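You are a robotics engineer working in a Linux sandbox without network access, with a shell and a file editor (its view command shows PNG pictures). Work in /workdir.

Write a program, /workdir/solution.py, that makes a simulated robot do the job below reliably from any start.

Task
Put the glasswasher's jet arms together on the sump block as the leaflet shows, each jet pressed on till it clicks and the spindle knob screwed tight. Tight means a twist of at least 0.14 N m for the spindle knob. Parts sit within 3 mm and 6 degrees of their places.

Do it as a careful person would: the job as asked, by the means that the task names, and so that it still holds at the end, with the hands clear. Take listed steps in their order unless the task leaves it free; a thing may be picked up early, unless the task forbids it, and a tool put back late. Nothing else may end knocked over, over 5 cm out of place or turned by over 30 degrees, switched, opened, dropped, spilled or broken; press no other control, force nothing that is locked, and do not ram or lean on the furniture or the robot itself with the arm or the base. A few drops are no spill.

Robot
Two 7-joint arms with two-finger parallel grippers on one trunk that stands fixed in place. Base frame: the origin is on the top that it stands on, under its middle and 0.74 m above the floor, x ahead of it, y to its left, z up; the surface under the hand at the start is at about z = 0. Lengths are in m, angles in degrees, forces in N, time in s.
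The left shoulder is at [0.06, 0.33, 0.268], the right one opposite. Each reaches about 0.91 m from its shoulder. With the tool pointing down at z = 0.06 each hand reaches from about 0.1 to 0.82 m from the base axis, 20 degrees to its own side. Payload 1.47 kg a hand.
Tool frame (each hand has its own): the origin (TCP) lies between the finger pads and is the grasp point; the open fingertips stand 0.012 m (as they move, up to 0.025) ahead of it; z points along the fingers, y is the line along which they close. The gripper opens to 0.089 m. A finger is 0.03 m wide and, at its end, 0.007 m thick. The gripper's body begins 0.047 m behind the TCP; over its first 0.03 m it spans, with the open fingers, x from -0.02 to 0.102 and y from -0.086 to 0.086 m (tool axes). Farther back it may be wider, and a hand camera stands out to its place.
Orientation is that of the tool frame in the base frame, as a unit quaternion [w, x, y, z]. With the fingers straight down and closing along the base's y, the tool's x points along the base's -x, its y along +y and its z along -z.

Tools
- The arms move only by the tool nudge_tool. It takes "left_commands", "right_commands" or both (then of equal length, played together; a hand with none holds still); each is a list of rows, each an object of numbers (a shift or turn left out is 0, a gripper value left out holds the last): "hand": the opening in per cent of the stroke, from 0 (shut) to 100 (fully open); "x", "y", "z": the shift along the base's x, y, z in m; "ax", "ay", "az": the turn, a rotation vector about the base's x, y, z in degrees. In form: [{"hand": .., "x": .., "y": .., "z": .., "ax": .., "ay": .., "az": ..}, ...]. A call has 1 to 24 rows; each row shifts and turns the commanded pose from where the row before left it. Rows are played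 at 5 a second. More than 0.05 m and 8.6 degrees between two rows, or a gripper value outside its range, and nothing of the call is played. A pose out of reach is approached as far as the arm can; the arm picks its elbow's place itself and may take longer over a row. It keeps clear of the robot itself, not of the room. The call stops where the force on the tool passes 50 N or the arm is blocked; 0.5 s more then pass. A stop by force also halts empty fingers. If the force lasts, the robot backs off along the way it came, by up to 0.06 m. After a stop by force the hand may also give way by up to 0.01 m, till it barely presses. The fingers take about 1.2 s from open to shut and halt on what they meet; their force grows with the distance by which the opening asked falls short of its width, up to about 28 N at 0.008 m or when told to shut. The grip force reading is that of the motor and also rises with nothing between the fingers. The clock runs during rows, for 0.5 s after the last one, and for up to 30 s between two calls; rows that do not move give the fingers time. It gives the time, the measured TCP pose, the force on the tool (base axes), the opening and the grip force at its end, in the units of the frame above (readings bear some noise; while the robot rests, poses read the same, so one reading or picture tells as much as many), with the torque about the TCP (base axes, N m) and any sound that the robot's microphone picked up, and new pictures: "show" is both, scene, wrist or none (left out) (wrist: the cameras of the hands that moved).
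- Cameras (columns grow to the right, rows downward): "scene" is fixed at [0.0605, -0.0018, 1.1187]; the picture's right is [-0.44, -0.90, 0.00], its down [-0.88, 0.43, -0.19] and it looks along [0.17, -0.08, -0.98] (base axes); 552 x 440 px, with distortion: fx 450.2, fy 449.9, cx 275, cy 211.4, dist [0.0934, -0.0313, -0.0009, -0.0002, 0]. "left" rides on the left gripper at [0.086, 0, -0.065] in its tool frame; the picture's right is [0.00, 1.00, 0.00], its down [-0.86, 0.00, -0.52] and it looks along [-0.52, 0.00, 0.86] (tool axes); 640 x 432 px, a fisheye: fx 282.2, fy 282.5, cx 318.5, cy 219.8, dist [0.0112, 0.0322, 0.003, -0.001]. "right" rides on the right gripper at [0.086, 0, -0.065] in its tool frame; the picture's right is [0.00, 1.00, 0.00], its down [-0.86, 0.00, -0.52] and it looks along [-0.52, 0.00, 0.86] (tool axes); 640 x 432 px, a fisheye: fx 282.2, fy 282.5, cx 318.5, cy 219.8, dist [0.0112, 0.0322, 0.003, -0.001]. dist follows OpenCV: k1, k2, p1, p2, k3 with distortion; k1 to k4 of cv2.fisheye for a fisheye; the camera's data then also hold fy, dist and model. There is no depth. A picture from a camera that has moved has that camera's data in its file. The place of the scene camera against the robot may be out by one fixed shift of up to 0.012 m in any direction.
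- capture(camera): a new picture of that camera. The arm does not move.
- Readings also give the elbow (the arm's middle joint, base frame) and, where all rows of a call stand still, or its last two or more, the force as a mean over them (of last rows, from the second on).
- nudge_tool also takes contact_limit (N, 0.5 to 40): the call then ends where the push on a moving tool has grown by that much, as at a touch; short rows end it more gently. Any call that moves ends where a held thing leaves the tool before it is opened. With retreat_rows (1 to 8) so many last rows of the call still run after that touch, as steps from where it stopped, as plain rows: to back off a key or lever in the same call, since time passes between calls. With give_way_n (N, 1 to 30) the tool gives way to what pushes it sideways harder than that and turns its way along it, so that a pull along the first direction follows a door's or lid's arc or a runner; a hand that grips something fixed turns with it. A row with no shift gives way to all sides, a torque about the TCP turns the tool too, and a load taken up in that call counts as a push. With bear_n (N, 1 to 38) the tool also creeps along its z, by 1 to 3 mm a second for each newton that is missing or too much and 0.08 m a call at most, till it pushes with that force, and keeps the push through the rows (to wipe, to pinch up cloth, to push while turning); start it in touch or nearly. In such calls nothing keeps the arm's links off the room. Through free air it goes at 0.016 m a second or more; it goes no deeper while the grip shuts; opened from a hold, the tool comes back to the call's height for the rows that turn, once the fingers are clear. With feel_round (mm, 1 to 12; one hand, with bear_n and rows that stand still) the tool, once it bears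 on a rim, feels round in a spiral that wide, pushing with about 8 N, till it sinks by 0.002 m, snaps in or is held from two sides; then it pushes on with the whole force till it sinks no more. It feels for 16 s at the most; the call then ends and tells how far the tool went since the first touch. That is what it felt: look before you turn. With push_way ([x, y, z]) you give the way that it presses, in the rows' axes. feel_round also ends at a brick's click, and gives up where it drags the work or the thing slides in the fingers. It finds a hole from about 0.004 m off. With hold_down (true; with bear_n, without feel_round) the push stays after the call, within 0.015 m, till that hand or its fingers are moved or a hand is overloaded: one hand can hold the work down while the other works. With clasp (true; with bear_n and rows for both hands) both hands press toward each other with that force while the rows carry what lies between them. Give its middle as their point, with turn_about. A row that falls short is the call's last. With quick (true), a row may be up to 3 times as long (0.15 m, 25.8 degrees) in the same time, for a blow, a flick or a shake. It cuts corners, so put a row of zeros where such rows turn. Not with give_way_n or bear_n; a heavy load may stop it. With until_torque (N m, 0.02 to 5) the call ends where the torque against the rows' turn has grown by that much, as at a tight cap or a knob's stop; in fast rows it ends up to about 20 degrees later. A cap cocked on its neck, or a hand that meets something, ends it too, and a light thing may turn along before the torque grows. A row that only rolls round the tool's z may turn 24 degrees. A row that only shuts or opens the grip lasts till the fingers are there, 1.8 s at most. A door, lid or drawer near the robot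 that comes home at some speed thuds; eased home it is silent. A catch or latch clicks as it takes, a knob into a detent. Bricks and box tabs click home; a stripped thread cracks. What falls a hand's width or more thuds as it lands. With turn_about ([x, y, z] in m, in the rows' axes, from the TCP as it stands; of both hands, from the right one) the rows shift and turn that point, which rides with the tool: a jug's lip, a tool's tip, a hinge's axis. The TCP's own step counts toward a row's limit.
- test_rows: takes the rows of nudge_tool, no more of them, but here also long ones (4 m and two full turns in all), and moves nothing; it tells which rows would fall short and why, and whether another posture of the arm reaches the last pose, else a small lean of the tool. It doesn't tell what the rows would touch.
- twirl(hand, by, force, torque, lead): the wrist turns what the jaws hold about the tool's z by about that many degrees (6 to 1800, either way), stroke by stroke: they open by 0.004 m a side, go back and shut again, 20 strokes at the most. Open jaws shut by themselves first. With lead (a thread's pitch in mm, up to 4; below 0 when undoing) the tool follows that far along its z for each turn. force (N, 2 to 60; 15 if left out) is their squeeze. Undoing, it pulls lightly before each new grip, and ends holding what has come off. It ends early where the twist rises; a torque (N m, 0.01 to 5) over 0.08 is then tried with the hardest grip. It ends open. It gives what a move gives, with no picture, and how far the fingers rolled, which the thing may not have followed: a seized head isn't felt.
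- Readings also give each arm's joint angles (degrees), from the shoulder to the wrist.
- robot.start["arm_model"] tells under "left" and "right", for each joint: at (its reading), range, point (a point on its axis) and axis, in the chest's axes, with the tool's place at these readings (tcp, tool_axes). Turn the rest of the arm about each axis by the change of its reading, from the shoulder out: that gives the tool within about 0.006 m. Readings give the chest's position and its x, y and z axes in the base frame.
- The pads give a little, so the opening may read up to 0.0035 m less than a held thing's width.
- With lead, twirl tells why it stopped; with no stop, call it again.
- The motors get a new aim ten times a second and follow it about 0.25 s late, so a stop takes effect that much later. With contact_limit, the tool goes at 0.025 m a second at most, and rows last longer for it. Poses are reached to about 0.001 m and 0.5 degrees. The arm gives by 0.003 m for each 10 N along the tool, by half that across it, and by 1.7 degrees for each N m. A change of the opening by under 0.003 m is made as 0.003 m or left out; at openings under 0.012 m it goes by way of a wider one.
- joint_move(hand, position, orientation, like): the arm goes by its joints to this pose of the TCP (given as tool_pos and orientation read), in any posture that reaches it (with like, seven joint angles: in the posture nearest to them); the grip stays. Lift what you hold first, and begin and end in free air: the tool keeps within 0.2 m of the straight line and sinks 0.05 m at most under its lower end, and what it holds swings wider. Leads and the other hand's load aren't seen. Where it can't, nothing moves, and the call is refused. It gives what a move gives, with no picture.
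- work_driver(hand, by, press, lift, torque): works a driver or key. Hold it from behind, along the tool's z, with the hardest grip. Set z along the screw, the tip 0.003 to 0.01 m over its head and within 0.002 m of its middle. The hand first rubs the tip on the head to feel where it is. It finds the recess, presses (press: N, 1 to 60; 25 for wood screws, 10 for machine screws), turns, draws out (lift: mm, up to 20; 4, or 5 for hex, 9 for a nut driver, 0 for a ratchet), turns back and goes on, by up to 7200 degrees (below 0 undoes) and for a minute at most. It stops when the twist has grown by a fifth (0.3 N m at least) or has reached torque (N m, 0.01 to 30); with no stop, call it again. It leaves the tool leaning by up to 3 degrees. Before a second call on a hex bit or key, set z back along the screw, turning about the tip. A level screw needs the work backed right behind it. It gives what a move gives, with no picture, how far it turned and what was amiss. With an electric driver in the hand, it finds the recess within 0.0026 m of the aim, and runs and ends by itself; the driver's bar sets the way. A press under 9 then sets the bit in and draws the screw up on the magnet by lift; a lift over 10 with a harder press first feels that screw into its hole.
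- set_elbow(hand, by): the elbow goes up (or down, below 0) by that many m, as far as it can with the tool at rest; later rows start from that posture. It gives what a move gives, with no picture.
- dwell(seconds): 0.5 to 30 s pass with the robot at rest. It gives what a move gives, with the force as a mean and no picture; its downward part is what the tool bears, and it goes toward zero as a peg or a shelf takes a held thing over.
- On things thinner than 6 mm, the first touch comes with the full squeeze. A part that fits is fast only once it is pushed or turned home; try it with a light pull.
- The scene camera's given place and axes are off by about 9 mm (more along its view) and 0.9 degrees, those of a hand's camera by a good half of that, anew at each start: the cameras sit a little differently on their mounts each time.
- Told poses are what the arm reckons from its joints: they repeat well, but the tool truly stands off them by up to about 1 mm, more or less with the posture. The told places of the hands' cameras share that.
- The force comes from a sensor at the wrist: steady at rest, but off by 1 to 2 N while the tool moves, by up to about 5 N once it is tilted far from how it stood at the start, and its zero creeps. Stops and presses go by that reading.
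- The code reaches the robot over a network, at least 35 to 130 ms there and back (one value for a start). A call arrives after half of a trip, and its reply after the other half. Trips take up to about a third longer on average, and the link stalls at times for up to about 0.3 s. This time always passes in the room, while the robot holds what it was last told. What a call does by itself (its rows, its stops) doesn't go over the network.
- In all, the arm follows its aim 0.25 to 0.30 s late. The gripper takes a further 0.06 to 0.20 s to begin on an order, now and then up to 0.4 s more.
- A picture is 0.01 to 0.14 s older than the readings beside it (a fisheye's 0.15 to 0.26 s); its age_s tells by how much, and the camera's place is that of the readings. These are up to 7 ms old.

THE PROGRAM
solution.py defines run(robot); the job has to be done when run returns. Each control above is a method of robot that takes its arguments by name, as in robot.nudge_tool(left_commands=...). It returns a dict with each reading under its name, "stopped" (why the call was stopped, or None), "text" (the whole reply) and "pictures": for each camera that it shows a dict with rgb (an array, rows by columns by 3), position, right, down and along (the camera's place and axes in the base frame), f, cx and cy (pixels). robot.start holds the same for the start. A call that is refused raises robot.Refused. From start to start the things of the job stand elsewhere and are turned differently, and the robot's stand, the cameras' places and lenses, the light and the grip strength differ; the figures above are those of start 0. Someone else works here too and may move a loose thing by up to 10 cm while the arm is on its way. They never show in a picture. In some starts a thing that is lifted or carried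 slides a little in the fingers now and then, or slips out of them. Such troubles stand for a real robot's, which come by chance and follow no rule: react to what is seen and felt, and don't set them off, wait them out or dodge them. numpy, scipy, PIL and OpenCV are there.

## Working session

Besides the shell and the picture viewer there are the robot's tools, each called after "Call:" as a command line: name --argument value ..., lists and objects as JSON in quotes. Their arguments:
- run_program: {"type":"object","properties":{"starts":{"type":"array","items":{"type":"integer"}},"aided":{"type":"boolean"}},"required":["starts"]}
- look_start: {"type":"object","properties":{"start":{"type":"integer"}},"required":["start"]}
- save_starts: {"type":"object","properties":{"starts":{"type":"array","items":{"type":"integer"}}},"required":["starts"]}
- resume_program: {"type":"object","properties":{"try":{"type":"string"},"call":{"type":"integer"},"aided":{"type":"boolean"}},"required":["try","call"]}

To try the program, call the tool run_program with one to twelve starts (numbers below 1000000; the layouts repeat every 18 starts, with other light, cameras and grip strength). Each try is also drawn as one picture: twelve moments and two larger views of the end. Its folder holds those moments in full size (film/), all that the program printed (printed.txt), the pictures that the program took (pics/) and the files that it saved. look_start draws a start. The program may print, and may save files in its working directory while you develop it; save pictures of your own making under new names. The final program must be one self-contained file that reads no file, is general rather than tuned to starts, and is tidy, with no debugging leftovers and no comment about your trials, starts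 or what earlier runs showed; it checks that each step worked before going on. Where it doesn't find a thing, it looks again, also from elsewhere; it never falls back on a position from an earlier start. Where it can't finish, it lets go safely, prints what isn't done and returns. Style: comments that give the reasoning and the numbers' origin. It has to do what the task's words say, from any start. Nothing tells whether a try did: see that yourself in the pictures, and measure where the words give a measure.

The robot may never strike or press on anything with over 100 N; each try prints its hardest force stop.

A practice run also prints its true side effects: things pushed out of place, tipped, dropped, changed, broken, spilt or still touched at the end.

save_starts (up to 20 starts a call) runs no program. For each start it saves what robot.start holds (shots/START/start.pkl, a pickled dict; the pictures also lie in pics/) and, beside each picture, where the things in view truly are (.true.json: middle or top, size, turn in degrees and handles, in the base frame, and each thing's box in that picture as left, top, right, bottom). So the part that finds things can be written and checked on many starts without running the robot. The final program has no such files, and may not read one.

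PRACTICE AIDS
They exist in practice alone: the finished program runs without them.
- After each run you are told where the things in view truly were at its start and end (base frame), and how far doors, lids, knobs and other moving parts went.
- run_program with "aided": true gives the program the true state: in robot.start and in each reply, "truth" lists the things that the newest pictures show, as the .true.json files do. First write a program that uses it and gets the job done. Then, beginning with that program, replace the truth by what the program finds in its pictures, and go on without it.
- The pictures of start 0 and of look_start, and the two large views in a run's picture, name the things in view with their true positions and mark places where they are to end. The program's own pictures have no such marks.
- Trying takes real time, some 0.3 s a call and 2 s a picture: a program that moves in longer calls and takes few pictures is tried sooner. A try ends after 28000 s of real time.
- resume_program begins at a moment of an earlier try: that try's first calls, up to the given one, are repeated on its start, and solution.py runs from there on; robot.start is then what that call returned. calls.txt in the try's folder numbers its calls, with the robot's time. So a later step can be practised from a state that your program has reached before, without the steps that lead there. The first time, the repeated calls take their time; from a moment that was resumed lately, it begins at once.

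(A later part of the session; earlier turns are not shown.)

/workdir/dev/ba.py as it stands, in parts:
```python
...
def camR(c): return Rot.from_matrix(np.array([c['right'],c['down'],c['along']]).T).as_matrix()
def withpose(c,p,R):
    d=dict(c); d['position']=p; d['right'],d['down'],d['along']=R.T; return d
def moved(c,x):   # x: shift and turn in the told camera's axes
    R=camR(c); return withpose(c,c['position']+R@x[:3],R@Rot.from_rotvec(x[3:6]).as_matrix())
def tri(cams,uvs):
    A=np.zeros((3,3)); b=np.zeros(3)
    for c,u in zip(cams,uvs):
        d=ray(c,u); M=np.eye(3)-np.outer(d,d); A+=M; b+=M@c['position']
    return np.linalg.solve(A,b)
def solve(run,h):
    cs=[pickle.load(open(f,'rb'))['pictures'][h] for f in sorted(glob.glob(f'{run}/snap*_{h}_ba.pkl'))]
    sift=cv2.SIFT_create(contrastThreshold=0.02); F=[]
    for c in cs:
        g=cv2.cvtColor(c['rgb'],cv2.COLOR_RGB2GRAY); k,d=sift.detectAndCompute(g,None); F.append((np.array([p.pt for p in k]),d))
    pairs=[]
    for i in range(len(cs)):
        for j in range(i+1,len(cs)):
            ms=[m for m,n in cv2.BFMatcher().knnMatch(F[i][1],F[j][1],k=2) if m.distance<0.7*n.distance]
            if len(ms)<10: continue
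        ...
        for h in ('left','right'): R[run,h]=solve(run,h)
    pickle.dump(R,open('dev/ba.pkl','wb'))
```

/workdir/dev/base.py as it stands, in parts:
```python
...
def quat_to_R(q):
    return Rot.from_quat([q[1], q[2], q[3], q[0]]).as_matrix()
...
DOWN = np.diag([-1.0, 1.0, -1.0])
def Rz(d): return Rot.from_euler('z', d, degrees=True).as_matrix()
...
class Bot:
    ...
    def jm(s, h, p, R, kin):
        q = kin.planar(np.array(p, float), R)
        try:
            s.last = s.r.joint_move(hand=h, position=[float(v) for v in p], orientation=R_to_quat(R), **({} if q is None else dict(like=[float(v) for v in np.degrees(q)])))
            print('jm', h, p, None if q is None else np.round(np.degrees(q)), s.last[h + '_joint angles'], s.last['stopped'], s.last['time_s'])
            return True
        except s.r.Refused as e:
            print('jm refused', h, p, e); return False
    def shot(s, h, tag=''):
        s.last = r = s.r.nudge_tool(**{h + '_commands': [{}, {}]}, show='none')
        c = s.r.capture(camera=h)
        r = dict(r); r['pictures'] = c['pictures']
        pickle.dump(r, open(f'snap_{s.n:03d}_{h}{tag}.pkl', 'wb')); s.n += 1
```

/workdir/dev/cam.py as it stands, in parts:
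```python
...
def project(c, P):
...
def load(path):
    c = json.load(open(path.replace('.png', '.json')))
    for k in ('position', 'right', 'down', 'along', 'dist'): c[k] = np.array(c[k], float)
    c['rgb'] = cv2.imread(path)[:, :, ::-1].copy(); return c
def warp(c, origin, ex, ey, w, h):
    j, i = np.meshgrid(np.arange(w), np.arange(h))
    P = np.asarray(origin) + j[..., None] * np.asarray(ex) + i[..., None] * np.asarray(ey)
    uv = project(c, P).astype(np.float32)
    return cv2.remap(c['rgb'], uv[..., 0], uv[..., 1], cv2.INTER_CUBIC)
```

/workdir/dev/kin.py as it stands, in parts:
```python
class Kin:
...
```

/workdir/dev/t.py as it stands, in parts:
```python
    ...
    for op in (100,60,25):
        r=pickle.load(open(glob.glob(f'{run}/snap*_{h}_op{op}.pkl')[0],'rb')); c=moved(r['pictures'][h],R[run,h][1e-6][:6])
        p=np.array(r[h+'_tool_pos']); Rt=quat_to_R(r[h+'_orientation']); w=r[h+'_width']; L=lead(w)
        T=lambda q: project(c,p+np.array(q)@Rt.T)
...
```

View /workdir/view/a.png

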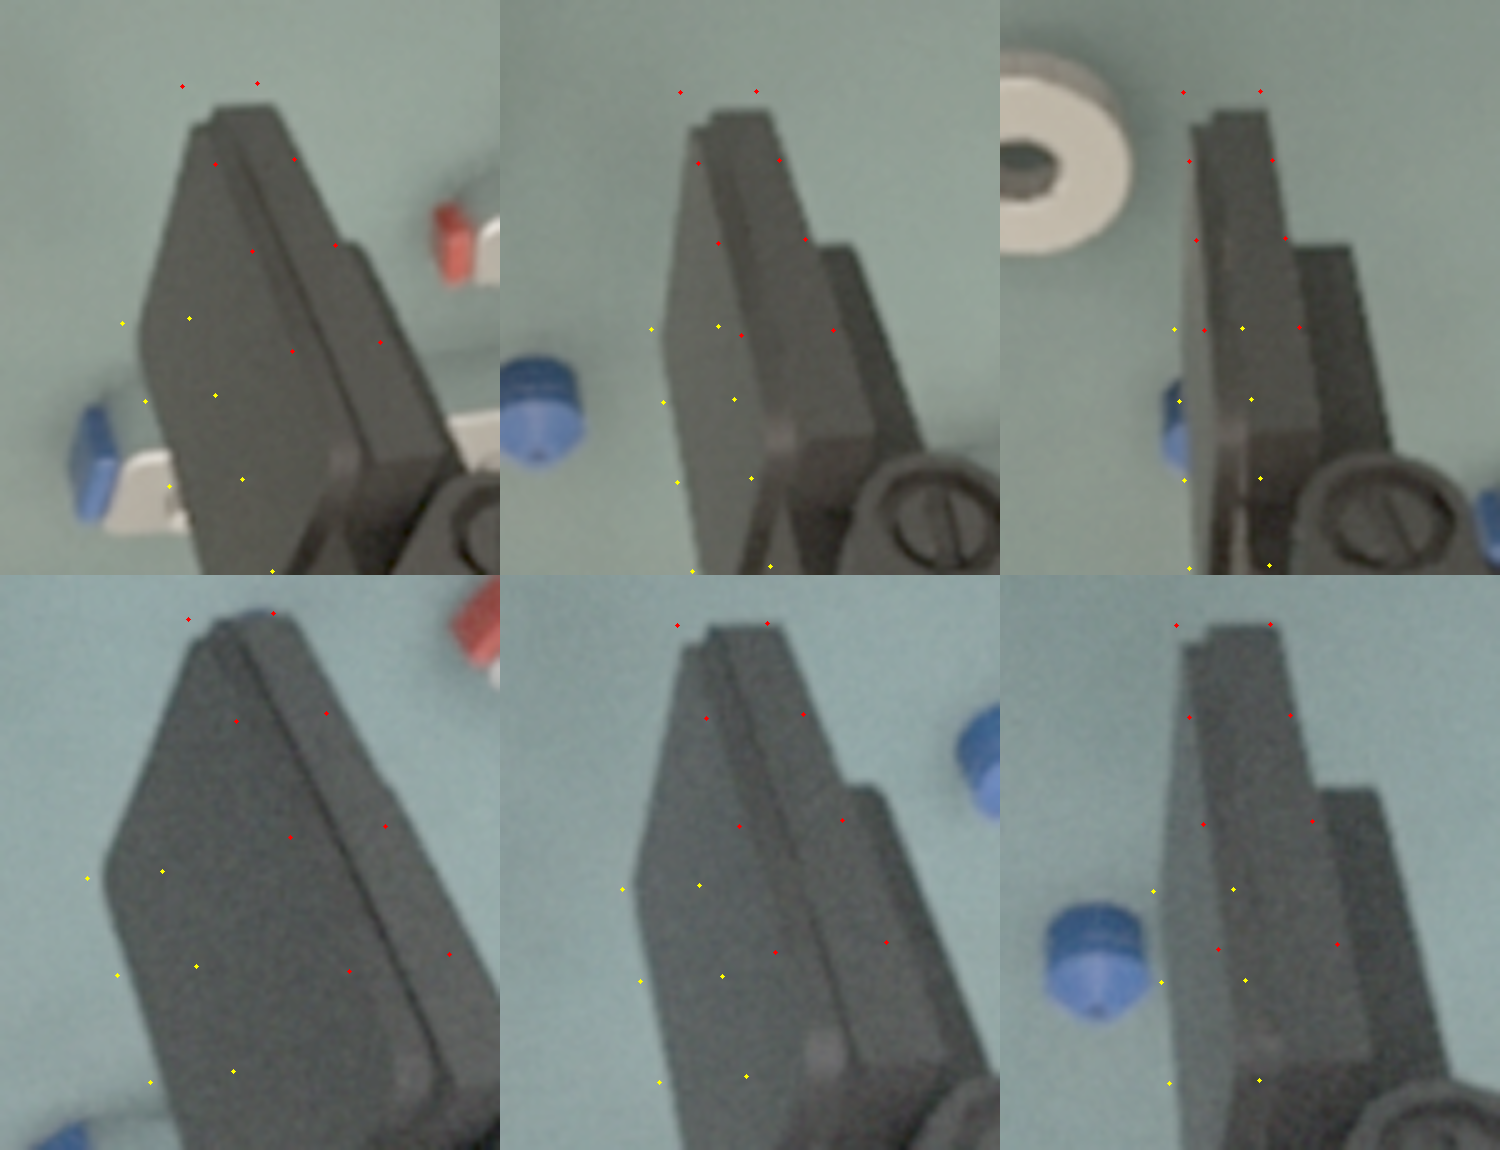

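```bash
cd /workdir; cat > dev/fing.py <<'EOF'
import sys; sys.path.insert(0,'dev')
from ba import *
from scipy.ndimage import map_coordinates
R=pickle.load(open('dev/ba.pkl','rb'))
def lead(w): return math.sqrt(0.055**2-(w/2-0.009)**2)-0.0297
MOUNT=np.array([0.086,0,-0.065])
def toolcam(r,h):
    c=r['pictures'][h]; Rt=quat_to_R(r[h+'_orientation']); p=np.array(r[h+'_tool_pos'])
    return withpose(c,(c['position']-p)@Rt,Rt.T@camR(c))
def edges(g,w):
    L=lead(w); P=[];T=[];O=[]; ids=[]
    def add(k,a,b,n,out):
        a=np.array(a);b=np.array(b)
        for sg in (1,-1):
            m=np.array([1,sg,1]); o=np.array([0,w/2,L])
            for t in np.linspace(0,1,n):
                P.append((o+a+(b-a)*t)*m); T.append((b-a)*m/np.linalg.norm(b-a)); O.append(np.array(out)*m); ids.append(k)
    add(0,[-.010,g[0],g[1]],[.011,g[0],g[1]],12,[0,-1,0])
    add(1,[g[2],g[0],-.005],[g[2],g[0],-.026],12,[0,-1,0])
    add(2,[g[3],g[4],-.003],[g[3],g[4],-.013],8,[0,1,0])
    add(3,[g[5],.0038,g[6]],[g[5],.0058,g[6]],3,[0,0,1])
    if w<0.04:
        add(4,[g[7],.0105,g[8]],[g[7],.0125,g[8]],3,[0,0,1])
    if w<0.06:
        add(5,[g[7],g[9],g[8]-.003],[g[7],g[9],g[8]-.016],8,[0,1,0])
    return np.array(P),np.array(T),np.array(O),np.array(ids)
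def find(c,gray,P,T,O,reach):
    u=project(c,P); t=project(c,P+1e-4*T)-u; n=np.c_[t[:,1],-t[:,0]]; n/=np.linalg.norm(n,axis=1,keepdims=True)
    n*=np.sign(((project(c,P+1e-4*O)-u)*n).sum(1))[:,None]
    s=np.arange(-reach-1,reach+1.01,0.25); q=u[:,None]+s[None,:,None]*n[:,None]
    v=map_coordinates(gray,[q[...,1],q[...,0]],order=3,prefilter=False)
    d=v[:,4:]-v[:,:-4]; s=s[2:-2]; k=np.clip(d.argmax(1),1,d.shape[1]-2); i=np.arange(len(k))
    a,b,e=d[i,k-1],d[i,k],d[i,k+1]; off=s[k]+0.25*np.clip((a-e)/(2*np.minimum(a-2*b+e,-1e-6)),-1,1)
    return u+off[:,None]*n,n,b
D=[]
for k,(run,h) in enumerate(R):
    for op in (100,60,25):
        r=pickle.load(open(glob.glob(f'{run}/snap*_{h}_op{op}.pkl')[0],'rb'))
        gray=cv2.GaussianBlur(r['pictures'][h]['rgb'].astype(np.float32).mean(2),(0,0),0.6)
        D.append(dict(k=k,c=toolcam(r,h),w=r[h+'_width'],gray=gray))
print([ (d['w']) for d in D]); print(np.mean([d['c']['position'] for d in D],0),np.mean([camR(d['c']) for d in D],0))
c0=withpose(D[0]['c'],MOUNT,Rot.from_matrix(np.mean([camR(d['c']) for d in D],0)).as_matrix())
X0=np.array([v[1e-6][:6] for v in R.values()]); N=len(X0)
g0=np.array([0.0003,-0.001,-0.0145,0.016,0.0072,0.015,0,0.008,-0.016,0.014])
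z=np.r_[g0,X0.ravel(),np.zeros(N),np.zeros(len(D))]
def parts(z): return z[:10],z[10:10+6*N].reshape(N,6),z[10+6*N:10+7*N],z[10+7*N:]
def res(z,rot=0.07,split=False):
    g,X,bias,dw=parts(z); out=[]
    for d,w in zip(D,dw):
        P=edges(g,d['w']+w)[0]; out.append((((project(moved(c0,X[d['k']]),P)-d['u'])*d['n']).sum(1)+bias[d['k']]*1000)/0.15)
    if split: return out
    return np.r_[np.concatenate(out),((X-X0)/([7e-4]*3+[np.radians(rot)]*3)).ravel(),bias*1000/0.1,dw/1.5e-4,(g-g0)/0.002]
for reach in (6,4,2,1.5,1.5):
    g,X,bias,dw=parts(z)
    for d,w in zip(D,dw):
        P,T,O,d['ids']=edges(g,d['w']+w); d['u'],d['n'],d['s']=find(moved(c0,X[d['k']]),d['gray'],P,T,O,reach)
    f=least_squares(res,z,loss='soft_l1' if reach>2 else 'cauchy',f_scale=2,x_scale=1e-3,max_nfev=15); z=f.x
g,X,bias,dw=parts(z); print('g',np.round(g*1e3,2),'bias',np.round(bias*1e3,2),'dw',np.round(dw*1e3,2))
print(np.round((X-X0)*([1e3]*3+[57.3]*3),2))
rs=res(z,split=True)
for e in range(6): print(e,[ '%.2f+-%.2f'%(np.median(v),np.median(np.abs(v-np.median(v)))) for j in range(3) for v in [np.concatenate([r[d['ids']==e] for r,d in list(zip(rs,D))[j::3]])*.15] if len(v)])
# fingers alone
for k in range(N):
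  o=[]
  for use in ((0,),(0,2),(0,1,2)):
    ds=[D[3*k+j] for j in use]
    def r1(x):
        return np.r_[np.concatenate([(((project(moved(c0,x[:6]),edges(g,d['w']+x[7+j])[0])-d['u'])*d['n']).sum(1)+x[6]*1000)/0.15 for j,d in enumerate(ds)]),x[6]*1e4,x[7:]/1.5e-4,x[3:6]/0.007]
    x=least_squares(r1,np.r_[X[k],np.zeros(1+len(ds))],loss='cauchy',f_scale=2,x_scale=1e-3).x
    o.append(np.round((x[:6]-X0[k])*([1e3]*3+[57.3]*3),2))
  print(*o)
EOF
time python3 dev/fing.py
```

```text
[0.0887, 0.0528, 0.022, 0.0887, 0.0528, 0.022, 0.0887, 0.0528, 0.022, 0.0887, 0.0528, 0.022, 0.0888, 0.0528, 0.0219, 0.0888, 0.0528, 0.0219, 0.0887, 0.0527, 0.0221, 0.0887, 0.0527, 0.0221]
[ 0.08580409 -0.00027033 -0.063845  ] [[-1.40167016e-05 -8.56141572e-01 -5.16739214e-01]
 [ 9.99998814e-01 -6.96066468e-05  8.64675505e-05]
 [-1.10618774e-04 -5.16738593e-01  8.56141822e-01]]
g [  0.04  -2.03 -14.44  16.06   6.87  15.92  -3.16   8.03 -12.29  13.81] bias [-0.01  0.02  0.03 -0.04 -0.06 -0.05 -0.09 -0.05] dw [ 0.06  0.06 -0.03  0.1   0.08 -0.02  0.11  0.1  -0.   -0.01  0.02 -0.06
 -0.09  0.04  0.05  0.05  0.1   0.09 -0.11  0.04 -0.18 -0.    0.11 -0.13]
[[-0.12 -0.2  -0.11  0.    0.04  0.05]
 [-0.01 -0.1   0.23 -0.01 -0.06 -0.05]
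 [-0.32 -0.29  0.24  0.04  0.1  -0.01]
 [-0.06 -0.06  0.05  0.03 -0.05 -0.02]
 [-0.48  0.51 -0.53  0.15  0.06  0.01]
 [-0.17  0.37 -0.46 -0.   -0.08 -0.04]
 [-0.47 -0.01  4.82  0.03  0.09 -0.01]
 [-0.02 -0.1   0.27  0.05 -0.07  0.02]]
0 ['0.01+-0.07', '-0.03+-0.08', '0.05+-0.14']
1 ['-0.01+-0.06', '0.02+-0.05', '-0.03+-0.09']
2 ['0.02+-0.10', '-0.02+-0.08', '-0.01+-0.07']
3 ['0.02+-0.12', '-0.00+-0.06', '-0.01+-0.10']
4 ['-0.00+-0.17']
5 ['0.01+-0.08', '0.01+-0.05']
[-0.38 -0.11 -0.17  0.07  0.13 -0.01] [-0.11 -0.25 -0.1  -0.02  0.03  0.04] [-0.14 -0.22 -0.1  -0.01  0.04  0.05]
[ 0.11 -0.1   0.41 -0.02 -0.13 -0.06] [ 0.05 -0.23  0.31 -0.08 -0.09 -0.06] [ 0.01 -0.15  0.27 -0.04 -0.07 -0.05]
[-0.44  0.09  0.26  0.26  0.13 -0.05] [-0.27 -0.11  0.12  0.15  0.07 -0.01] [-0.36 -0.13  0.15  0.13  0.11 -0.01]
[ 0.14  0.04 -0.09  0.09 -0.14  0.01] [-0.02  0.08 -0.01  0.11 -0.07 -0.01] [-0.03  0.07 -0.02  0.1  -0.06 -0.02]
[-0.39  0.75 -0.6   0.29  0.    0.01] [-0.49  0.84 -0.71  0.35  0.05  0.  ] [-0.5   0.75 -0.68  0.3   0.07  0.01]
[-0.56  0.36 -0.34  0.    0.04 -0.15] [-0.09  0.38 -0.52  0.01 -0.13 -0.05] [-0.15  0.42 -0.51  0.03 -0.09 -0.04]
[-0.59  0.42  4.45  0.26  0.14 -0.01] [-0.46  0.31  4.78  0.21  0.09 -0.01] [-0.52  0.1   4.79  0.09  0.11 -0.01]
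[ 0.16  0.36  0.23  0.29 -0.14  0.07] [ 0.09 -0.02  0.13  0.1  -0.12  0.03] [ 0.03  0.1   0.16  0.16 -0.09  0.03]
real	0m55.450s
user	0m57.632s
sys	0m0.134s
```

```bash
cd /workdir; cat > dev/t.py <<'EOF'
import sys; sys.path.insert(0,'dev')
from ba import *
def toolcam(r,h):
    c=r['pictures'][h]; Rt=quat_to_R(r[h+'_orientation']); p=np.array(r[h+'_tool_pos'])
    return (c['position']-p)@Rt,Rt.T@camR(c)
for run in sorted(glob.glob('runs/005_*')):
    for h in ('left','right'):
        v=[toolcam(pickle.load(open(f,'rb')),h) for f in sorted(glob.glob(f'{run}/snap*_{h}_[bo]*.pkl'))]
        P=np.array([a for a,b in v])*1e3; E=np.array([Rot.from_matrix(b).as_euler('zyx',degrees=True) for a,b in v])
        print(run,h,P.mean(0).round(2),P.std(0).round(2),E.mean(0).round(2),E.std(0).round(2))
for i in range(18):
    st=pickle.load(open(f'shots/{i}/start.pkl','rb')); print(i,[ (toolcam(st,h)[0]*1e3).round(1).tolist() for h in ('left','right')],end='; ')
EOF
python3 dev/t.py
```

```text
runs/005_start0 left [ 86.03  -0.14 -64.74] [0.52 0.47 0.12] [ 89.93 -31.09  -0.  ] [0.05 0.06 0.05]
runs/005_start0 right [ 86.05  -0.24 -63.97] [0.48 0.53 0.2 ] [ 8.997e+01 -3.112e+01 -1.000e-02] [0.05 0.06 0.05]
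runs/005_start11 left [ 86.12  -0.26 -64.8 ] [0.47 0.45 0.15] [ 8.992e+01 -3.109e+01 -4.000e-02] [0.05 0.06 0.06]
runs/005_start11 right [ 86.14  -0.3  -63.91] [0.49 0.52 0.15] [ 8.995e+01 -3.110e+01 -2.000e-02] [0.05 0.06 0.06]
runs/005_start2 left [ 8.662e+01 -7.000e-02 -6.482e+01] [0.54 0.38 0.25] [ 9.004e+01 -3.114e+01  3.000e-02] [0.05 0.04 0.06]
runs/005_start2 right [ 8.664e+01 -8.000e-02 -6.404e+01] [0.66 0.43 0.22] [ 9.005e+01 -3.114e+01  3.000e-02] [0.06 0.04 0.04]
runs/005_start5 left [ 8.379e+01  8.000e-02 -6.094e+01] [0.44 0.39 0.19] [ 9.004e+01 -3.116e+01 -3.000e-02] [0.05 0.05 0.09]
runs/005_start5 right [ 86.08   0.12 -63.97] [0.41 0.4  0.17] [ 9.003e+01 -3.114e+01 -2.000e-02] [0.03 0.07 0.09]
0 [[85.9, -0.4, -64.8], [85.8, -0.4, -63.9]]; 1 [[85.4, 0.3, -64.8], [85.2, 0.5, -63.8]]; 2 [[87.2, 0.1, -64.8], [87.0, 0.1, -63.8]]; 3 [[86.6, 0.2, -65.0], [87.0, -0.1, -63.8]]; 4 [[85.9, -0.3, -64.8], [86.0, -0.6, -63.8]]; 5 [[83.1, 0.1, -61.0], [85.7, 0.2, -64.2]]; 6 [[86.0, 0.6, -64.7], [86.3, 1.1, -64.1]]; 7 [[86.9, 0.4, -64.9], [87.1, 0.5, -64.2]]; 8 [[86.0, 0.5, -65.1], [85.9, 0.4, -63.9]]; 9 [[86.2, 0.9, -64.8], [86.3, 1.0, -64.0]]; 10 [[86.5, 0.5, -64.7], [86.4, 0.6, -64.4]]; 11 [[85.8, -0.4, -64.8], [85.7, -0.4, -64.1]]; 12 [[86.5, 0.8, -64.6], [86.9, 0.9, -63.6]]; 13 [[86.7, 0.9, -64.8], [86.4, 1.2, -64.0]]; 14 [[86.2, 0.6, -64.9], [86.3, 0.8, -64.1]]; 15 [[85.9, 0.7, -64.8], [86.0, 0.9, -63.9]]; 16 [[86.8, 0.6, -64.7], [87.2, 0.6, -64.0]]; 17 [[85.8, 0.7, -64.9], [86.0, 0.9, -64.0]]; 
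```

```bash
cd /workdir; cat > dev/t.py <<'EOF'
import sys; sys.path.insert(0,'dev')
from ba import *
M={}
for run in sorted(glob.glob('runs/005_*')):
    for h in ('left','right'):
        rs=[pickle.load(open(f,'rb')) for f in sorted(glob.glob(f'{run}/snap*_{h}_[bo]*.pkl'))]
        A=np.vstack([np.c_[camR(r['pictures'][h]),np.eye(3)] for r in rs]); b=np.concatenate([r['pictures'][h]['position']-r[h+'_tool_pos'] for r in rs])
        x=np.linalg.lstsq(A,b,rcond=None)[0]; Rm=Rot.from_euler('zyx',[90,-31.12,0],degrees=True).as_matrix()
        print(run,h,(Rm@x[:3]*1e3).round(2),(x[3:]*1e3).round(2),((A@x-b).std()*1e3).round(2)); M[run,h]=Rm@x[:3]
pickle.dump(M,open('dev/mounts.pkl','wb')); print(Rm)
EOF
python3 dev/t.py
python3 - <<'EOF'
s=open('/workdir/dev/fing.py').read()
s=s.replace("c0=withpose(D[0]['c'],MOUNT,Rot.from_matrix(np.mean([camR(d['c']) for d in D],0)).as_matrix())","Rm=Rot.from_euler('zyx',[90,-31.12,0],degrees=True).as_matrix(); c0=withpose(D[0]['c'],MOUNT,Rm); M=pickle.load(open('dev/mounts.pkl','rb'))")
s=s.replace("N=len(X0)\n","N=len(X0); X0[:,:3]+=np.array([(M[k]-MOUNT)@Rm for k in R])\n")
s=s.replace("g0=np.array([0.0003,-0.001,-0.0145,0.016,0.0072,0.015,0,0.008,-0.016,0.014])","g0=np.array([0.0,-0.002,-0.0145,0.016,0.0069,0.016,-0.003,0.008,-0.0123,0.0138])")
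s=s.replace("for reach in (6,4,2,1.5,1.5)","for reach in (4,2,1.5)").replace("print([ (d['w']) for d in D]); ","#")
open('/workdir/dev/fing.py','w').write(s)
EOF
python3 dev/fing.py
```

```text
runs/005_start0 left [ 86.25   0.16 -64.6 ] [ 0.42 -0.57  0.14] 0.15
runs/005_start0 right [ 8.622e+01  3.000e-02 -6.449e+01] [ 0.5  -0.54 -0.48] 0.16
runs/005_start11 left [ 8.631e+01  7.000e-02 -6.440e+01] [ 0.31 -0.54  0.39] 0.13
runs/005_start11 right [ 8.632e+01  1.000e-02 -6.457e+01] [ 0.49 -0.56 -0.64] 0.13
runs/005_start2 left [ 86.29  -0.12 -64.9 ] [-0.73 -0.02 -0.13] 0.15
runs/005_start2 right [ 86.24  -0.1  -64.85] [-0.76 -0.11 -0.87] 0.14
runs/005_start5 left [ 8.404e+01 -3.000e-02 -6.080e+01] [0.63 0.27 0.25] 0.14
runs/005_start5 right [ 86.27  -0.1  -64.78] [ 0.6   0.48 -0.74] 0.14
[[ 0.00000000e+00 -8.56086728e-01 -5.16832191e-01]
 [ 1.00000000e+00  0.00000000e+00 -5.55111512e-17]
 [ 5.55111512e-17 -5.16832191e-01  8.56086728e-01]]
g [  0.04  -1.69 -14.17  16.34   6.86  16.21  -2.85   8.31 -11.95  13.81] bias [ 0.    0.02  0.03 -0.04 -0.06 -0.05 -0.09 -0.04] dw [ 0.07  0.08 -0.03  0.1   0.09 -0.01  0.09  0.09 -0.   -0.01  0.02 -0.06
 -0.09  0.04  0.05  0.06  0.1   0.09 -0.11  0.04 -0.17 -0.    0.12 -0.12]
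[[-0.26 -0.18 -0.19  0.02  0.03  0.05]
 [-0.04 -0.06  0.06 -0.   -0.05 -0.05]
 [-0.39 -0.14  0.05  0.04  0.1  -0.  ]
 [-0.04  0.03 -0.01  0.03 -0.06 -0.01]
 [-0.37  0.44 -0.32  0.17  0.07  0.01]
 [-0.08  0.23 -0.31  0.   -0.07 -0.04]
 [-0.42  0.07  0.36  0.04  0.09  0.  ]
 [ 0.06 -0.18  0.37  0.05 -0.05  0.02]]
0 ['0.01+-0.08', '-0.02+-0.07', '0.04+-0.15']
1 ['-0.01+-0.05', '0.02+-0.05', '-0.02+-0.09']
2 ['0.02+-0.09', '-0.01+-0.08', '-0.01+-0.07']
3 ['0.02+-0.11', '-0.01+-0.07', '-0.01+-0.10']
4 ['-0.00+-0.17']
5 ['0.01+-0.08', '0.01+-0.05']
[-0.48 -0.01 -0.24  0.13  0.11 -0.  ] [-0.24 -0.2  -0.19  0.01  0.02  0.05] [-0.28 -0.17 -0.21  0.02  0.04  0.05]
[ 0.01  0.04  0.2   0.05 -0.1  -0.07] [ 0.02 -0.14  0.11 -0.05 -0.09 -0.06] [-0.02 -0.1   0.08 -0.02 -0.06 -0.05]
[-0.53  0.27  0.05  0.28  0.14 -0.04] [-0.35  0.08 -0.1   0.17  0.08 -0.  ] [-0.43  0.05 -0.06  0.15  0.12 -0.  ]
[ 0.23  0.17 -0.15  0.11 -0.18  0.02] [ 0.02  0.19 -0.08  0.13 -0.08 -0.  ] [-0.    0.2  -0.09  0.12 -0.07 -0.01]
[-0.26  0.66 -0.4   0.31  0.    0.01] [-0.38  0.75 -0.5   0.37  0.07  0.  ] [-0.4   0.66 -0.47  0.32  0.08  0.01]
[-0.46  0.26 -0.2   0.02  0.05 -0.15] [-0.    0.27 -0.38  0.03 -0.12 -0.05] [-0.07  0.3  -0.37  0.05 -0.08 -0.04]
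[-0.51  0.55 -0.03  0.29  0.13  0.  ] [-0.41  0.43  0.3   0.24  0.09  0.  ] [-0.47  0.21  0.31  0.11  0.11  0.  ]
[ 0.19  0.24  0.36  0.27 -0.11  0.06] [ 0.16 -0.15  0.25  0.07 -0.1   0.02] [ 0.11  0.    0.27  0.15 -0.07  0.03]
```

```bash
cd /workdir; cat > dev/t.py <<'EOF'
import sys; sys.path.insert(0,'dev')
from ba import *
R=pickle.load(open('dev/ba.pkl','rb'))
def cam(n,h,run='runs/003_start0'):
    return moved(pickle.load(open(f'{run}/snap_{n:03d}_{h}.pkl','rb'))['pictures'][h],R['runs/005_start0',h][1e-6][:6])
c7,c8,c6=cam(7,'right'),cam(8,'right'),cam(6,'right')
f=lambda u,v:(639-u,431-v)
print('spindle top',tri([c6,c7,c8],[f(330,234),f(973-640,101),f(1613-1280,8)]))
print('corner',tri([c6,c7,c8],[f(222,338),f(816-640,317),f(1459-1280,205)]),tri([c6,c7,c8],[f(430,340),f(1114-640,319),f(1761-1280,206)]))
def grid(im,s,x0,y0,step=0.01):
    im=np.ascontiguousarray(im[:,:,::-1])
    for k in range(-30,30):
        x=int(round((k*step-x0)/s)); y=int(round((y0-k*step)/s))
        cv2.line(im,(x,0),(x,8),(0,0,255)); cv2.putText(im,str(k),(x-5,20),0,0.35,(0,0,255)); cv2.line(im,(0,y),(8,y),(0,0,255)); cv2.putText(im,str(k),(10,y+4),0,0.35,(0,0,255))
    return im
top=tri([c6,c7,c8],[f(330,234),f(973-640,101),f(1613-1280,8)])
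s=0.00025
a=grid(warp(c8,[top[0],top[1]+0.1,0.15],[0,-s,0],[0,0,-s],800,640),s,-0.1,0.15)
b=grid(warp(c7,[top[0]+0.08,top[1]+0.11,0.03],[0,-s,0],[-s,0,0],880,640),s,-0.11,0.08)
c9,c10=cam(9,'left'),cam(10,'left')
d=grid(warp(c9,[0.399+0.03,0.279+0.15,0.02],[0,-0.00018,0],[-0.00018,0,0],1680,330),0.00018,-0.15,0.03)
ex=Rz(-96)@[1,0,0]; ey=Rz(-96)@[0,-1,0]
e=grid(warp(c9,np.array([0.302,0.332,0.014])-ex*0.15-ey*0.025,ex*0.00018,ey*0.00018,1680,280),0.00018,-0.15,0.025)
cv2.imwrite('view/a.png',np.vstack([np.hstack([a,b]),d,e]))
EOF
python3 dev/t.py
```

```text
spindle top [ 0.3249735  -0.16843665  0.15408538]
corner [ 0.26944661 -0.06529721  0.02979517] [ 0.26776961 -0.27084949  0.03221531]
```

View /workdir/view/a.png

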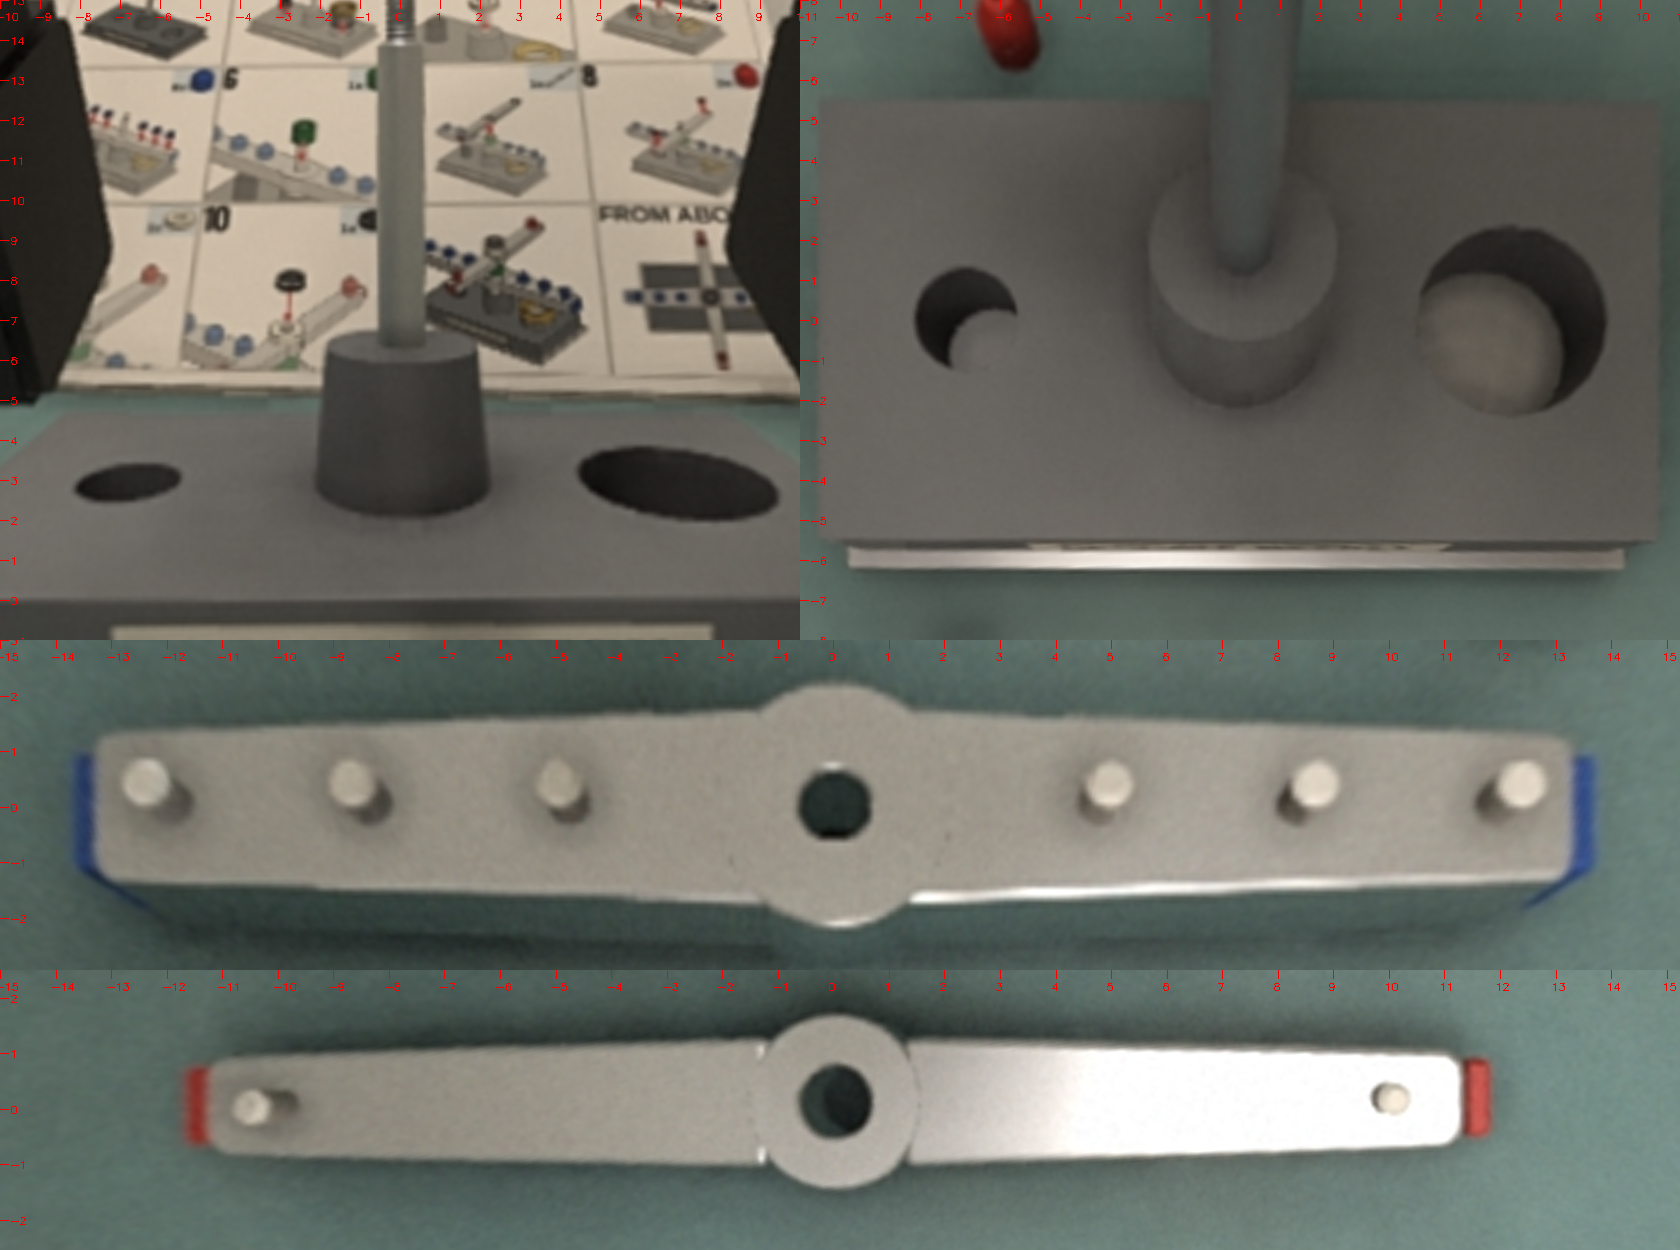

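```bash
cd /workdir; mkdir -p src; cat > src/a_geometry.py <<'EOF'
import math
from dataclasses import dataclass

import cv2
import numpy as np
from scipy.optimize import least_squares
from scipy.spatial.transform import Rotation


# ---------------------------------------------------------------------------------- geometry

UP = np.array([0.0, 0.0, 1.0])


def vec(*parts):
    return np.hstack(parts).astype(float)


def unit(v):
    return v / np.maximum(np.linalg.norm(v, axis=-1, keepdims=True), 1e-12)


def turn(axis, degrees):
    return Rotation.from_euler(axis, degrees, degrees=True).as_matrix()


def wrap(degrees, period=360.0):
    return (degrees + period / 2) % period - period / 2


def heading(degrees):
    return vec(math.cos(math.radians(degrees)), math.sin(math.radians(degrees)), 0)


def bearing(v):
    return math.degrees(math.atan2(v[1], v[0]))


def apart(a, b):
    """Distance between two places as seen from above."""
    return math.hypot(a[0] - b[0], a[1] - b[1])


def pointing_down(yaw, lean=0.0):
    """Tool axes with the fingers down and the hand camera looking toward `yaw`.

    A lean swings the fingertips toward `yaw`, about the line along which they close.
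    """
    return turn("z", yaw) @ turn("y", -lean) @ np.diag([-1.0, 1.0, -1.0])


def yaw_of(rot):
    return bearing(rot[:, 1]) - 90.0


class Trouble(Exception):
    """A step went wrong in a way that its caller has to deal with."""


EOF
cat > src/c_gripper.py <<'EOF'
# ----------------------------------------------------------------------------------- gripper

STROKE = 0.089


def tip_lead(width):
    """How far the fingertips stand ahead of the TCP.

    Each finger swings on a 55 mm link, which gives the data sheet's 12 mm open and 25 mm at most.
    """
    return math.sqrt(0.055 ** 2 - (width / 2 - 0.009) ** 2) - 0.0297


def gripper_boxes(width):
    """The hand as boxes in the tool frame, each reaching from its front face z back to the wrist.

    Rows are x from, x to, y from, y to, z; sizes as one hand's camera shows the other hand.
    """
    half, tip = width / 2, tip_lead(width)
    finger = [(-0.0165, 0.0165, half, half + 0.007, tip),
              (-0.0165, 0.0165, half, half + 0.014, tip - 0.011),
              (-0.016, 0.016, half, half + 0.028, tip - 0.036),
              (-0.012, 0.012, half, half + 0.042, tip - 0.050),
              (-0.012, 0.012, half, min(half + 0.054, 0.089), tip - 0.060)]
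    mirrored = [(x0, x1, -y1, -y0, z) for x0, x1, y0, y1, z in finger]
    body = [(-0.028, 0.028, -0.056, 0.056, -0.046),
            (-0.039, 0.039, -0.056, 0.056, -0.085),
            (0.0, 0.108, -0.017, 0.017, -0.060),       # the camera on its stalk
            (-0.059, 0.0, -0.022, 0.022, -0.078),      # the small box opposite the camera
            (-0.11, 0.11, -0.11, 0.11, -0.19)]         # the wrist, wherever it points
    return np.array(finger + mirrored + body)


def finger_outline(width):
    """Straight stretches of the fingers' outline against the bench, in the tool frame."""
    stretches = [((-10.0, 0.04, -1.69), (11.0, 0.04, -1.69), 12),       # pad's front edge
                 ((-14.17, 0.04, -5.0), (-14.17, 0.04, -26.0), 12),     # pad's far edge
                 ((16.34, 6.86, -3.0), (16.34, 6.86, -13.0), 8),        # finger's near edge
                 ((16.21, 3.8, -2.85), (16.21, 5.8, -2.85), 3)]         # fingertip
    if width < 0.06:
        stretches.append(((8.31, 13.81, -15.0), (8.31, 13.81, -28.0), 8))  # rib on its back
    tip = vec(0, width / 2, tip_lead(width))
    return join(*(line((tip + np.array(a) / 1000) * side, (tip + np.array(b) / 1000) * side, count)
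                  for a, b, count in stretches for side in (vec(1, 1, 1), vec(1, -1, 1))))


EOF
cat > src/d_view.py <<'EOF'
# ---------------------------------------------------------------------------------- pictures

# The hand camera's nominal place and axes (right, down, along) in the tool frame.
CAMERA_PLACE = np.array([0.086, 0.0, -0.065])
CAMERA_AXES = Rotation.from_euler("zy", [90, -31.12], degrees=True).as_matrix()


class View:
    """A hand camera's picture with the pose of the tool that took it."""

    def __init__(self, picture, tool_pos, tool_rot, width, mount):
        self.lens = {key: picture[key] for key in ("f", "fy", "cx", "cy", "dist")}
        self.rgb = cv2.GaussianBlur(picture["rgb"].astype(np.float32), (0, 0), 0.6)
        self.tool_pos, self.tool_rot, self.width = tool_pos, tool_rot, width
        self.held = None
        self.set_mount(mount)

    def set_mount(self, mount):
        """`mount` is the camera's shift (m) and turn (rad) off its nominal place, in its axes."""
        self.pos = self.from_tool(CAMERA_PLACE + CAMERA_AXES @ mount[:3])
        self.rot = self.tool_rot @ CAMERA_AXES @ Rotation.from_rotvec(mount[3:6]).as_matrix()

    def from_tool(self, points):
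        return self.tool_pos + points @ self.tool_rot.T

    def to_tool(self, points):
        return (points - self.tool_pos) @ self.tool_rot

    def project(self, points):
        """Pixels of base-frame points, by OpenCV's fisheye model."""
        x, y, z = np.moveaxis((points - self.pos) @ self.rot, -1, 0)
        radius = np.maximum(np.hypot(x, y), 1e-9)
        angle = np.minimum(np.arctan2(radius, z), 1.6)
        scale = angle * np.polyval([*self.lens["dist"][::-1], 1.0], angle * angle) / radius
        return np.stack([self.lens["cx"] + self.lens["f"] * x * scale,
                         self.lens["cy"] + self.lens["fy"] * y * scale], -1)

    def in_frame(self, pixels):
        """Within the picture and its image circle, whose rim is black from about 325 px on."""
        rows, columns = self.rgb.shape[:2]
        u, v = pixels[..., 0], pixels[..., 1]
        return ((u > 3) & (u < columns - 4) & (v > 3) & (v < rows - 4)
                & (np.hypot(u - self.lens["cx"], v - self.lens["cy"]) < 315))

    def hidden(self, points, margin=0.001):
        """Which points lie behind the hand's own fingers or body, or behind what it holds."""
        boxes = gripper_boxes(self.width)[:11]
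        low = np.c_[boxes[:, [0, 2]], np.full(len(boxes), -0.15)] - margin
        high = boxes[:, [1, 3, 4]] + margin
        if self.held is not None:
            low, high = np.vstack([low, self.held[0]]), np.vstack([high, self.held[1]])
        eye = self.to_tool(self.pos)
        way = self.to_tool(points) - eye
        way = np.where(np.abs(way) < 1e-9, 1e-9, way)
        behind = np.zeros(points.shape[:-1], bool)
        for a, b in zip(low, high):
            first, second = (a - eye) / way, (b - eye) / way
            enter, leave = np.minimum(first, second).max(-1), np.maximum(first, second).min(-1)
            behind |= (enter < leave) & (enter < 1) & (leave > 0)
        return behind

    def sees(self, points):
        return self.in_frame(self.project(points)) & ~self.hidden(points)

    def sample(self, pixels, image=None, how=cv2.INTER_LINEAR):
        image = self.rgb if image is None else image
        rows = pixels.reshape(-1, pixels.shape[-2], 2).astype(np.float32)
        values = cv2.remap(image, rows, None, how, borderMode=cv2.BORDER_REPLICATE)
        return values.reshape(pixels.shape[:-1] + image.shape[2:])


# Edges of a model are arrays of shape (n, 2, 3): a point on an edge and a second one 0.1 mm
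# further along it, so that moving or projecting the array takes the edge's direction along.

def join(*edges):
    return np.concatenate(edges)


def line(start, end, count):
    points = np.linspace(start, end, count)
    return np.stack([points, points + 1e-4 * unit(np.subtract(end, start))], 1)


def arc(radius, z, start=0.0, span=360.0, count=36):
    angles = np.radians(start + span * (np.arange(count) + 0.5) / count)
    angles = np.stack([angles, angles + 1e-4 / radius], 1)
    return np.stack([radius * np.cos(angles), radius * np.sin(angles), np.full_like(angles, z)], -1)


def across(view, edges):
    """Where edges lie in the picture, and the direction across them."""
    pixels = view.project(edges)
    along = unit(pixels[..., 1, :] - pixels[..., 0, :])
    return pixels[..., 0, :], np.stack([along[..., 1], -along[..., 0]], -1)


def edge_contrast(view, edges):
    """Relative change of colour over 2 px across each edge; edges may have leading axes."""
    pixels, normals = across(view, edges)
    a, b = view.sample(pixels + normals), view.sample(pixels - normals)
    return np.linalg.norm(a - b, axis=-1) / (np.linalg.norm(a + b, axis=-1) / 2 + 20)


def nearest_edges(view, edges, reach):
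    """Looks up to `reach` px across each model edge for the picture's edge, to a fraction of a px.

    Gives the pixels, the normals and which of them showed an edge at all.
    """
    pixels, normals = across(view, edges)
    steps = np.arange(-reach - 0.75, reach + 0.8, 0.25)
    colours = view.sample(pixels[:, None] + steps[:, None] * normals[:, None], how=cv2.INTER_CUBIC)
    slope = np.linalg.norm(colours[:, 4:] - colours[:, :-4], axis=-1)
    left, middle, right = slope[:, :-2], slope[:, 1:-1], slope[:, 2:]
    steps = steps[3:-3]
    peaks = middle * ((middle >= left) & (middle > right)) / (1 + (steps / reach) ** 2)
    pick = np.arange(len(edges)), peaks.argmax(1)
    bend = np.minimum(left[pick] - 2 * middle[pick] + right[pick], -1e-6)
    offset = steps[pick[1]] + 0.25 * np.clip((left[pick] - right[pick]) / (2 * bend), -1, 1)
    # Grain alone makes slopes of up to about 3 grey levels a pixel.
    return pixels + offset[:, None] * normals, normals, peaks[pick] > 3.5


def best_guess(views, model, guesses):
    """Of the guessed parameters, those whose edges show the most contrast."""
    scores = np.zeros(len(guesses))
    for view in views:
        edges = np.array([model(view, guess) for guess in guesses])
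        shown = view.sees(edges[len(edges) // 2, :, 0])
        if shown.any():
            # The root keeps a few glaring edges from outvoting many faint ones.
            scores += np.sqrt(np.minimum(edge_contrast(view, edges[:, shown]), 0.5)).sum(1)
    return np.array(guesses[scores.argmax()], float)


def fit_edges(views, model, start, spread, reaches=(3.0, 1.5, 1.0), occluded=True):
    """Adjusts the parameters of `model(view, parameters)` till its edges lie on the pictures'.

    `spread` tells how far each parameter may be expected to lie from `start`. Gives the
    parameters and the share of the visible edges that were found within 0.7 px.
    """
    start, spread = np.array(start, float), np.array(spread, float)
    values = start.copy()
    for reach in reaches:
        matches, shown_count = [], 0
        for view in views:
            edges = model(view, values)
            shown = view.sees(edges[:, 0]) if occluded else np.ones(len(edges), bool)
            pixels, normals, found = nearest_edges(view, edges, reach)
            keep = shown & found
            matches.append((view, keep, pixels[keep], normals[keep]))
            shown_count += shown.sum()
        if sum(keep.sum() for _, keep, _, _ in matches) < 2 * len(values) + 4:
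            return values, 0.0

        def misses(trial):
            points = [model(view, trial)[keep, 0] for view, keep, _, _ in matches]
            return np.concatenate([((view.project(at) - pixels) * normals).sum(1) for at, (
                view, _, pixels, normals) in zip(points, matches)])

        def cost(steps):
            # A good edge is found to about 0.2 px, which sets the weight of the expectation.
            return np.r_[misses(start + steps * spread), 0.2 * steps / np.hypot(1, steps / 3) ** 0.5]

        steps = least_squares(cost, (values - start) / spread, loss="cauchy", f_scale=0.25 * reach,
                              diff_step=None, max_nfev=12).x
        values = start + steps * spread
    return values, (np.abs(misses(values)) < 0.7).sum() / shown_count


def calibrate(views):
    """Finds how a hand camera really sits on its mount, from the fingers in its pictures.

    The fingers are the one thing whose place in the tool frame is known exactly, and they stand
    just where the camera has to be right. Pictures at several openings fix all six freedoms.
    """
    # The mount may be out by 2 cm, so first try shifts on a grid of 1.5 x 1.5 x 3 mm.
    shifts = np.mgrid[-0.018:0.0181:0.0015, -0.018:0.0181:0.0015, -0.024:0.0241:0.003]
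    shifts = shifts.reshape(3, -1).T
    scores = np.zeros(len(shifts))
    for view in views:
        view.set_mount(np.zeros(6))
        edges = view.from_tool(finger_outline(view.width)[::2])
        pixels, normals = across(view, edges[None] - (shifts @ view.rot.T)[:, None, None])
        grey = cv2.GaussianBlur(np.log(view.rgb.mean(2) + 10), (0, 0), 1.5)
        a, b = view.sample(pixels + 3 * normals, grey), view.sample(pixels - 3 * normals, grey)
        # Fingers are black: an edge counts the more, the darker its dark side is.
        dark = np.minimum(a, b) < np.percentile(grey[grey > math.log(14)], 25)
        scores += (np.minimum(np.abs(a - b), 0.6) * dark).sum(1)

    def model(view, mount):
        view.set_mount(mount)
        return view.from_tool(finger_outline(view.width))

    # The camera's axes are good to about 0.4 degrees (0.007 rad).
    return fit_edges(views, model, vec(shifts[scores.argmax()], 0, 0, 0),
                     [0.003] * 3 + [0.007] * 3, reaches=(5.0, 3.0, 1.5, 1.0), occluded=False)


EOF
cat > dev/e4.py <<'EOF'
def run(robot):
    import sys, io
    sys.stdout = open('log.txt', 'w')
    b = Bot(robot); K = {h: Kin(robot.start, h) for h in ('left', 'right')}
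    park = {'left': [0.35, 0.40, 0.30], 'right': [0.33, -0.52, 0.30]}
    for h in K: b.jm(h, park[h], Rz(90 if h == 'left' else -90) @ DOWN, K[h])
    S = {'left': [(.35, .25, 90, 100), (.45, .10, 0, 100), (.42, .22, 180, 25), (.30, .05, 180, 100), (.33, .05, -90, 55)],
         'right': [(.33, -.45, -90, 100), (.42, -.20, 0, 100), (.33, -.30, 90, 55), (.30, -.15, 180, 100), (.42, -.42, 180, 25)]}
    for h in K:
        for x, y, yaw, op in S[h]:
            if b.jm(h, [x, y, 0.28], Rz(yaw) @ DOWN, K[h]):
                b.last = robot.nudge_tool(**{h + '_commands': [{'hand': op}]})
                b.shot(h, '_sv')
        b.jm(h, park[h], Rz(90 if h == 'left' else -90) @ DOWN, K[h])
    sys.stdout.flush()
EOF
cat dev/base.py dev/kin.py dev/e4.py > solution.py
cat > dev/t.py <<'EOF'
import glob,pickle,time
for f in sorted(glob.glob('src/*.py')): exec(open(f).read())
def mk(r,h,mount=np.zeros(6)):
    q=r[h+'_orientation']; return View(r['pictures'][h],np.array(r[h+'_tool_pos']),Rotation.from_quat([*q[1:],q[0]]).as_matrix(),r[h+'_width'],mount)
R=pickle.load(open('dev/ba.pkl','rb'))
for (run,h),v in R.items():
    vs=[mk(pickle.load(open(f,'rb')),h) for f in sorted(glob.glob(f'{run}/snap*_{h}_op*.pkl'))]
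    t=time.time(); m,q=calibrate(vs); print(run,h,np.round((m-v[1e-6][:6])*([1e3]*3+[57.3]*3),2),round(q,2),round(time.time()-t,1))
EOF
python3 dev/t.py
```

```text
runs/005_start0 left [-0.1  -0.72  0.15 -0.05  0.03  0.05] 1.0 0.5
runs/005_start0 right [-0.01 -0.53  0.52 -0.01 -0.06 -0.04] 0.97 0.4
runs/005_start11 left [-0.39 -0.62  0.52  0.08  0.13 -0.01] 0.99 0.4
runs/005_start11 right [-0.01 -0.21  0.14  0.18 -0.06 -0.  ] 0.99 0.4
runs/005_start2 left [-0.5   0.26 -0.42  0.26  0.06 -0.02] 0.98 0.4
runs/005_start2 right [-0.23  0.04 -0.14  0.06 -0.05 -0.04] 1.0 0.4
runs/005_start5 left [-0.49 -0.05  4.77  0.23  0.11 -0.01] 0.98 0.4
runs/005_start5 right [ 0.11 -0.36  0.45  0.14 -0.11  0.05] 0.99 0.4
```

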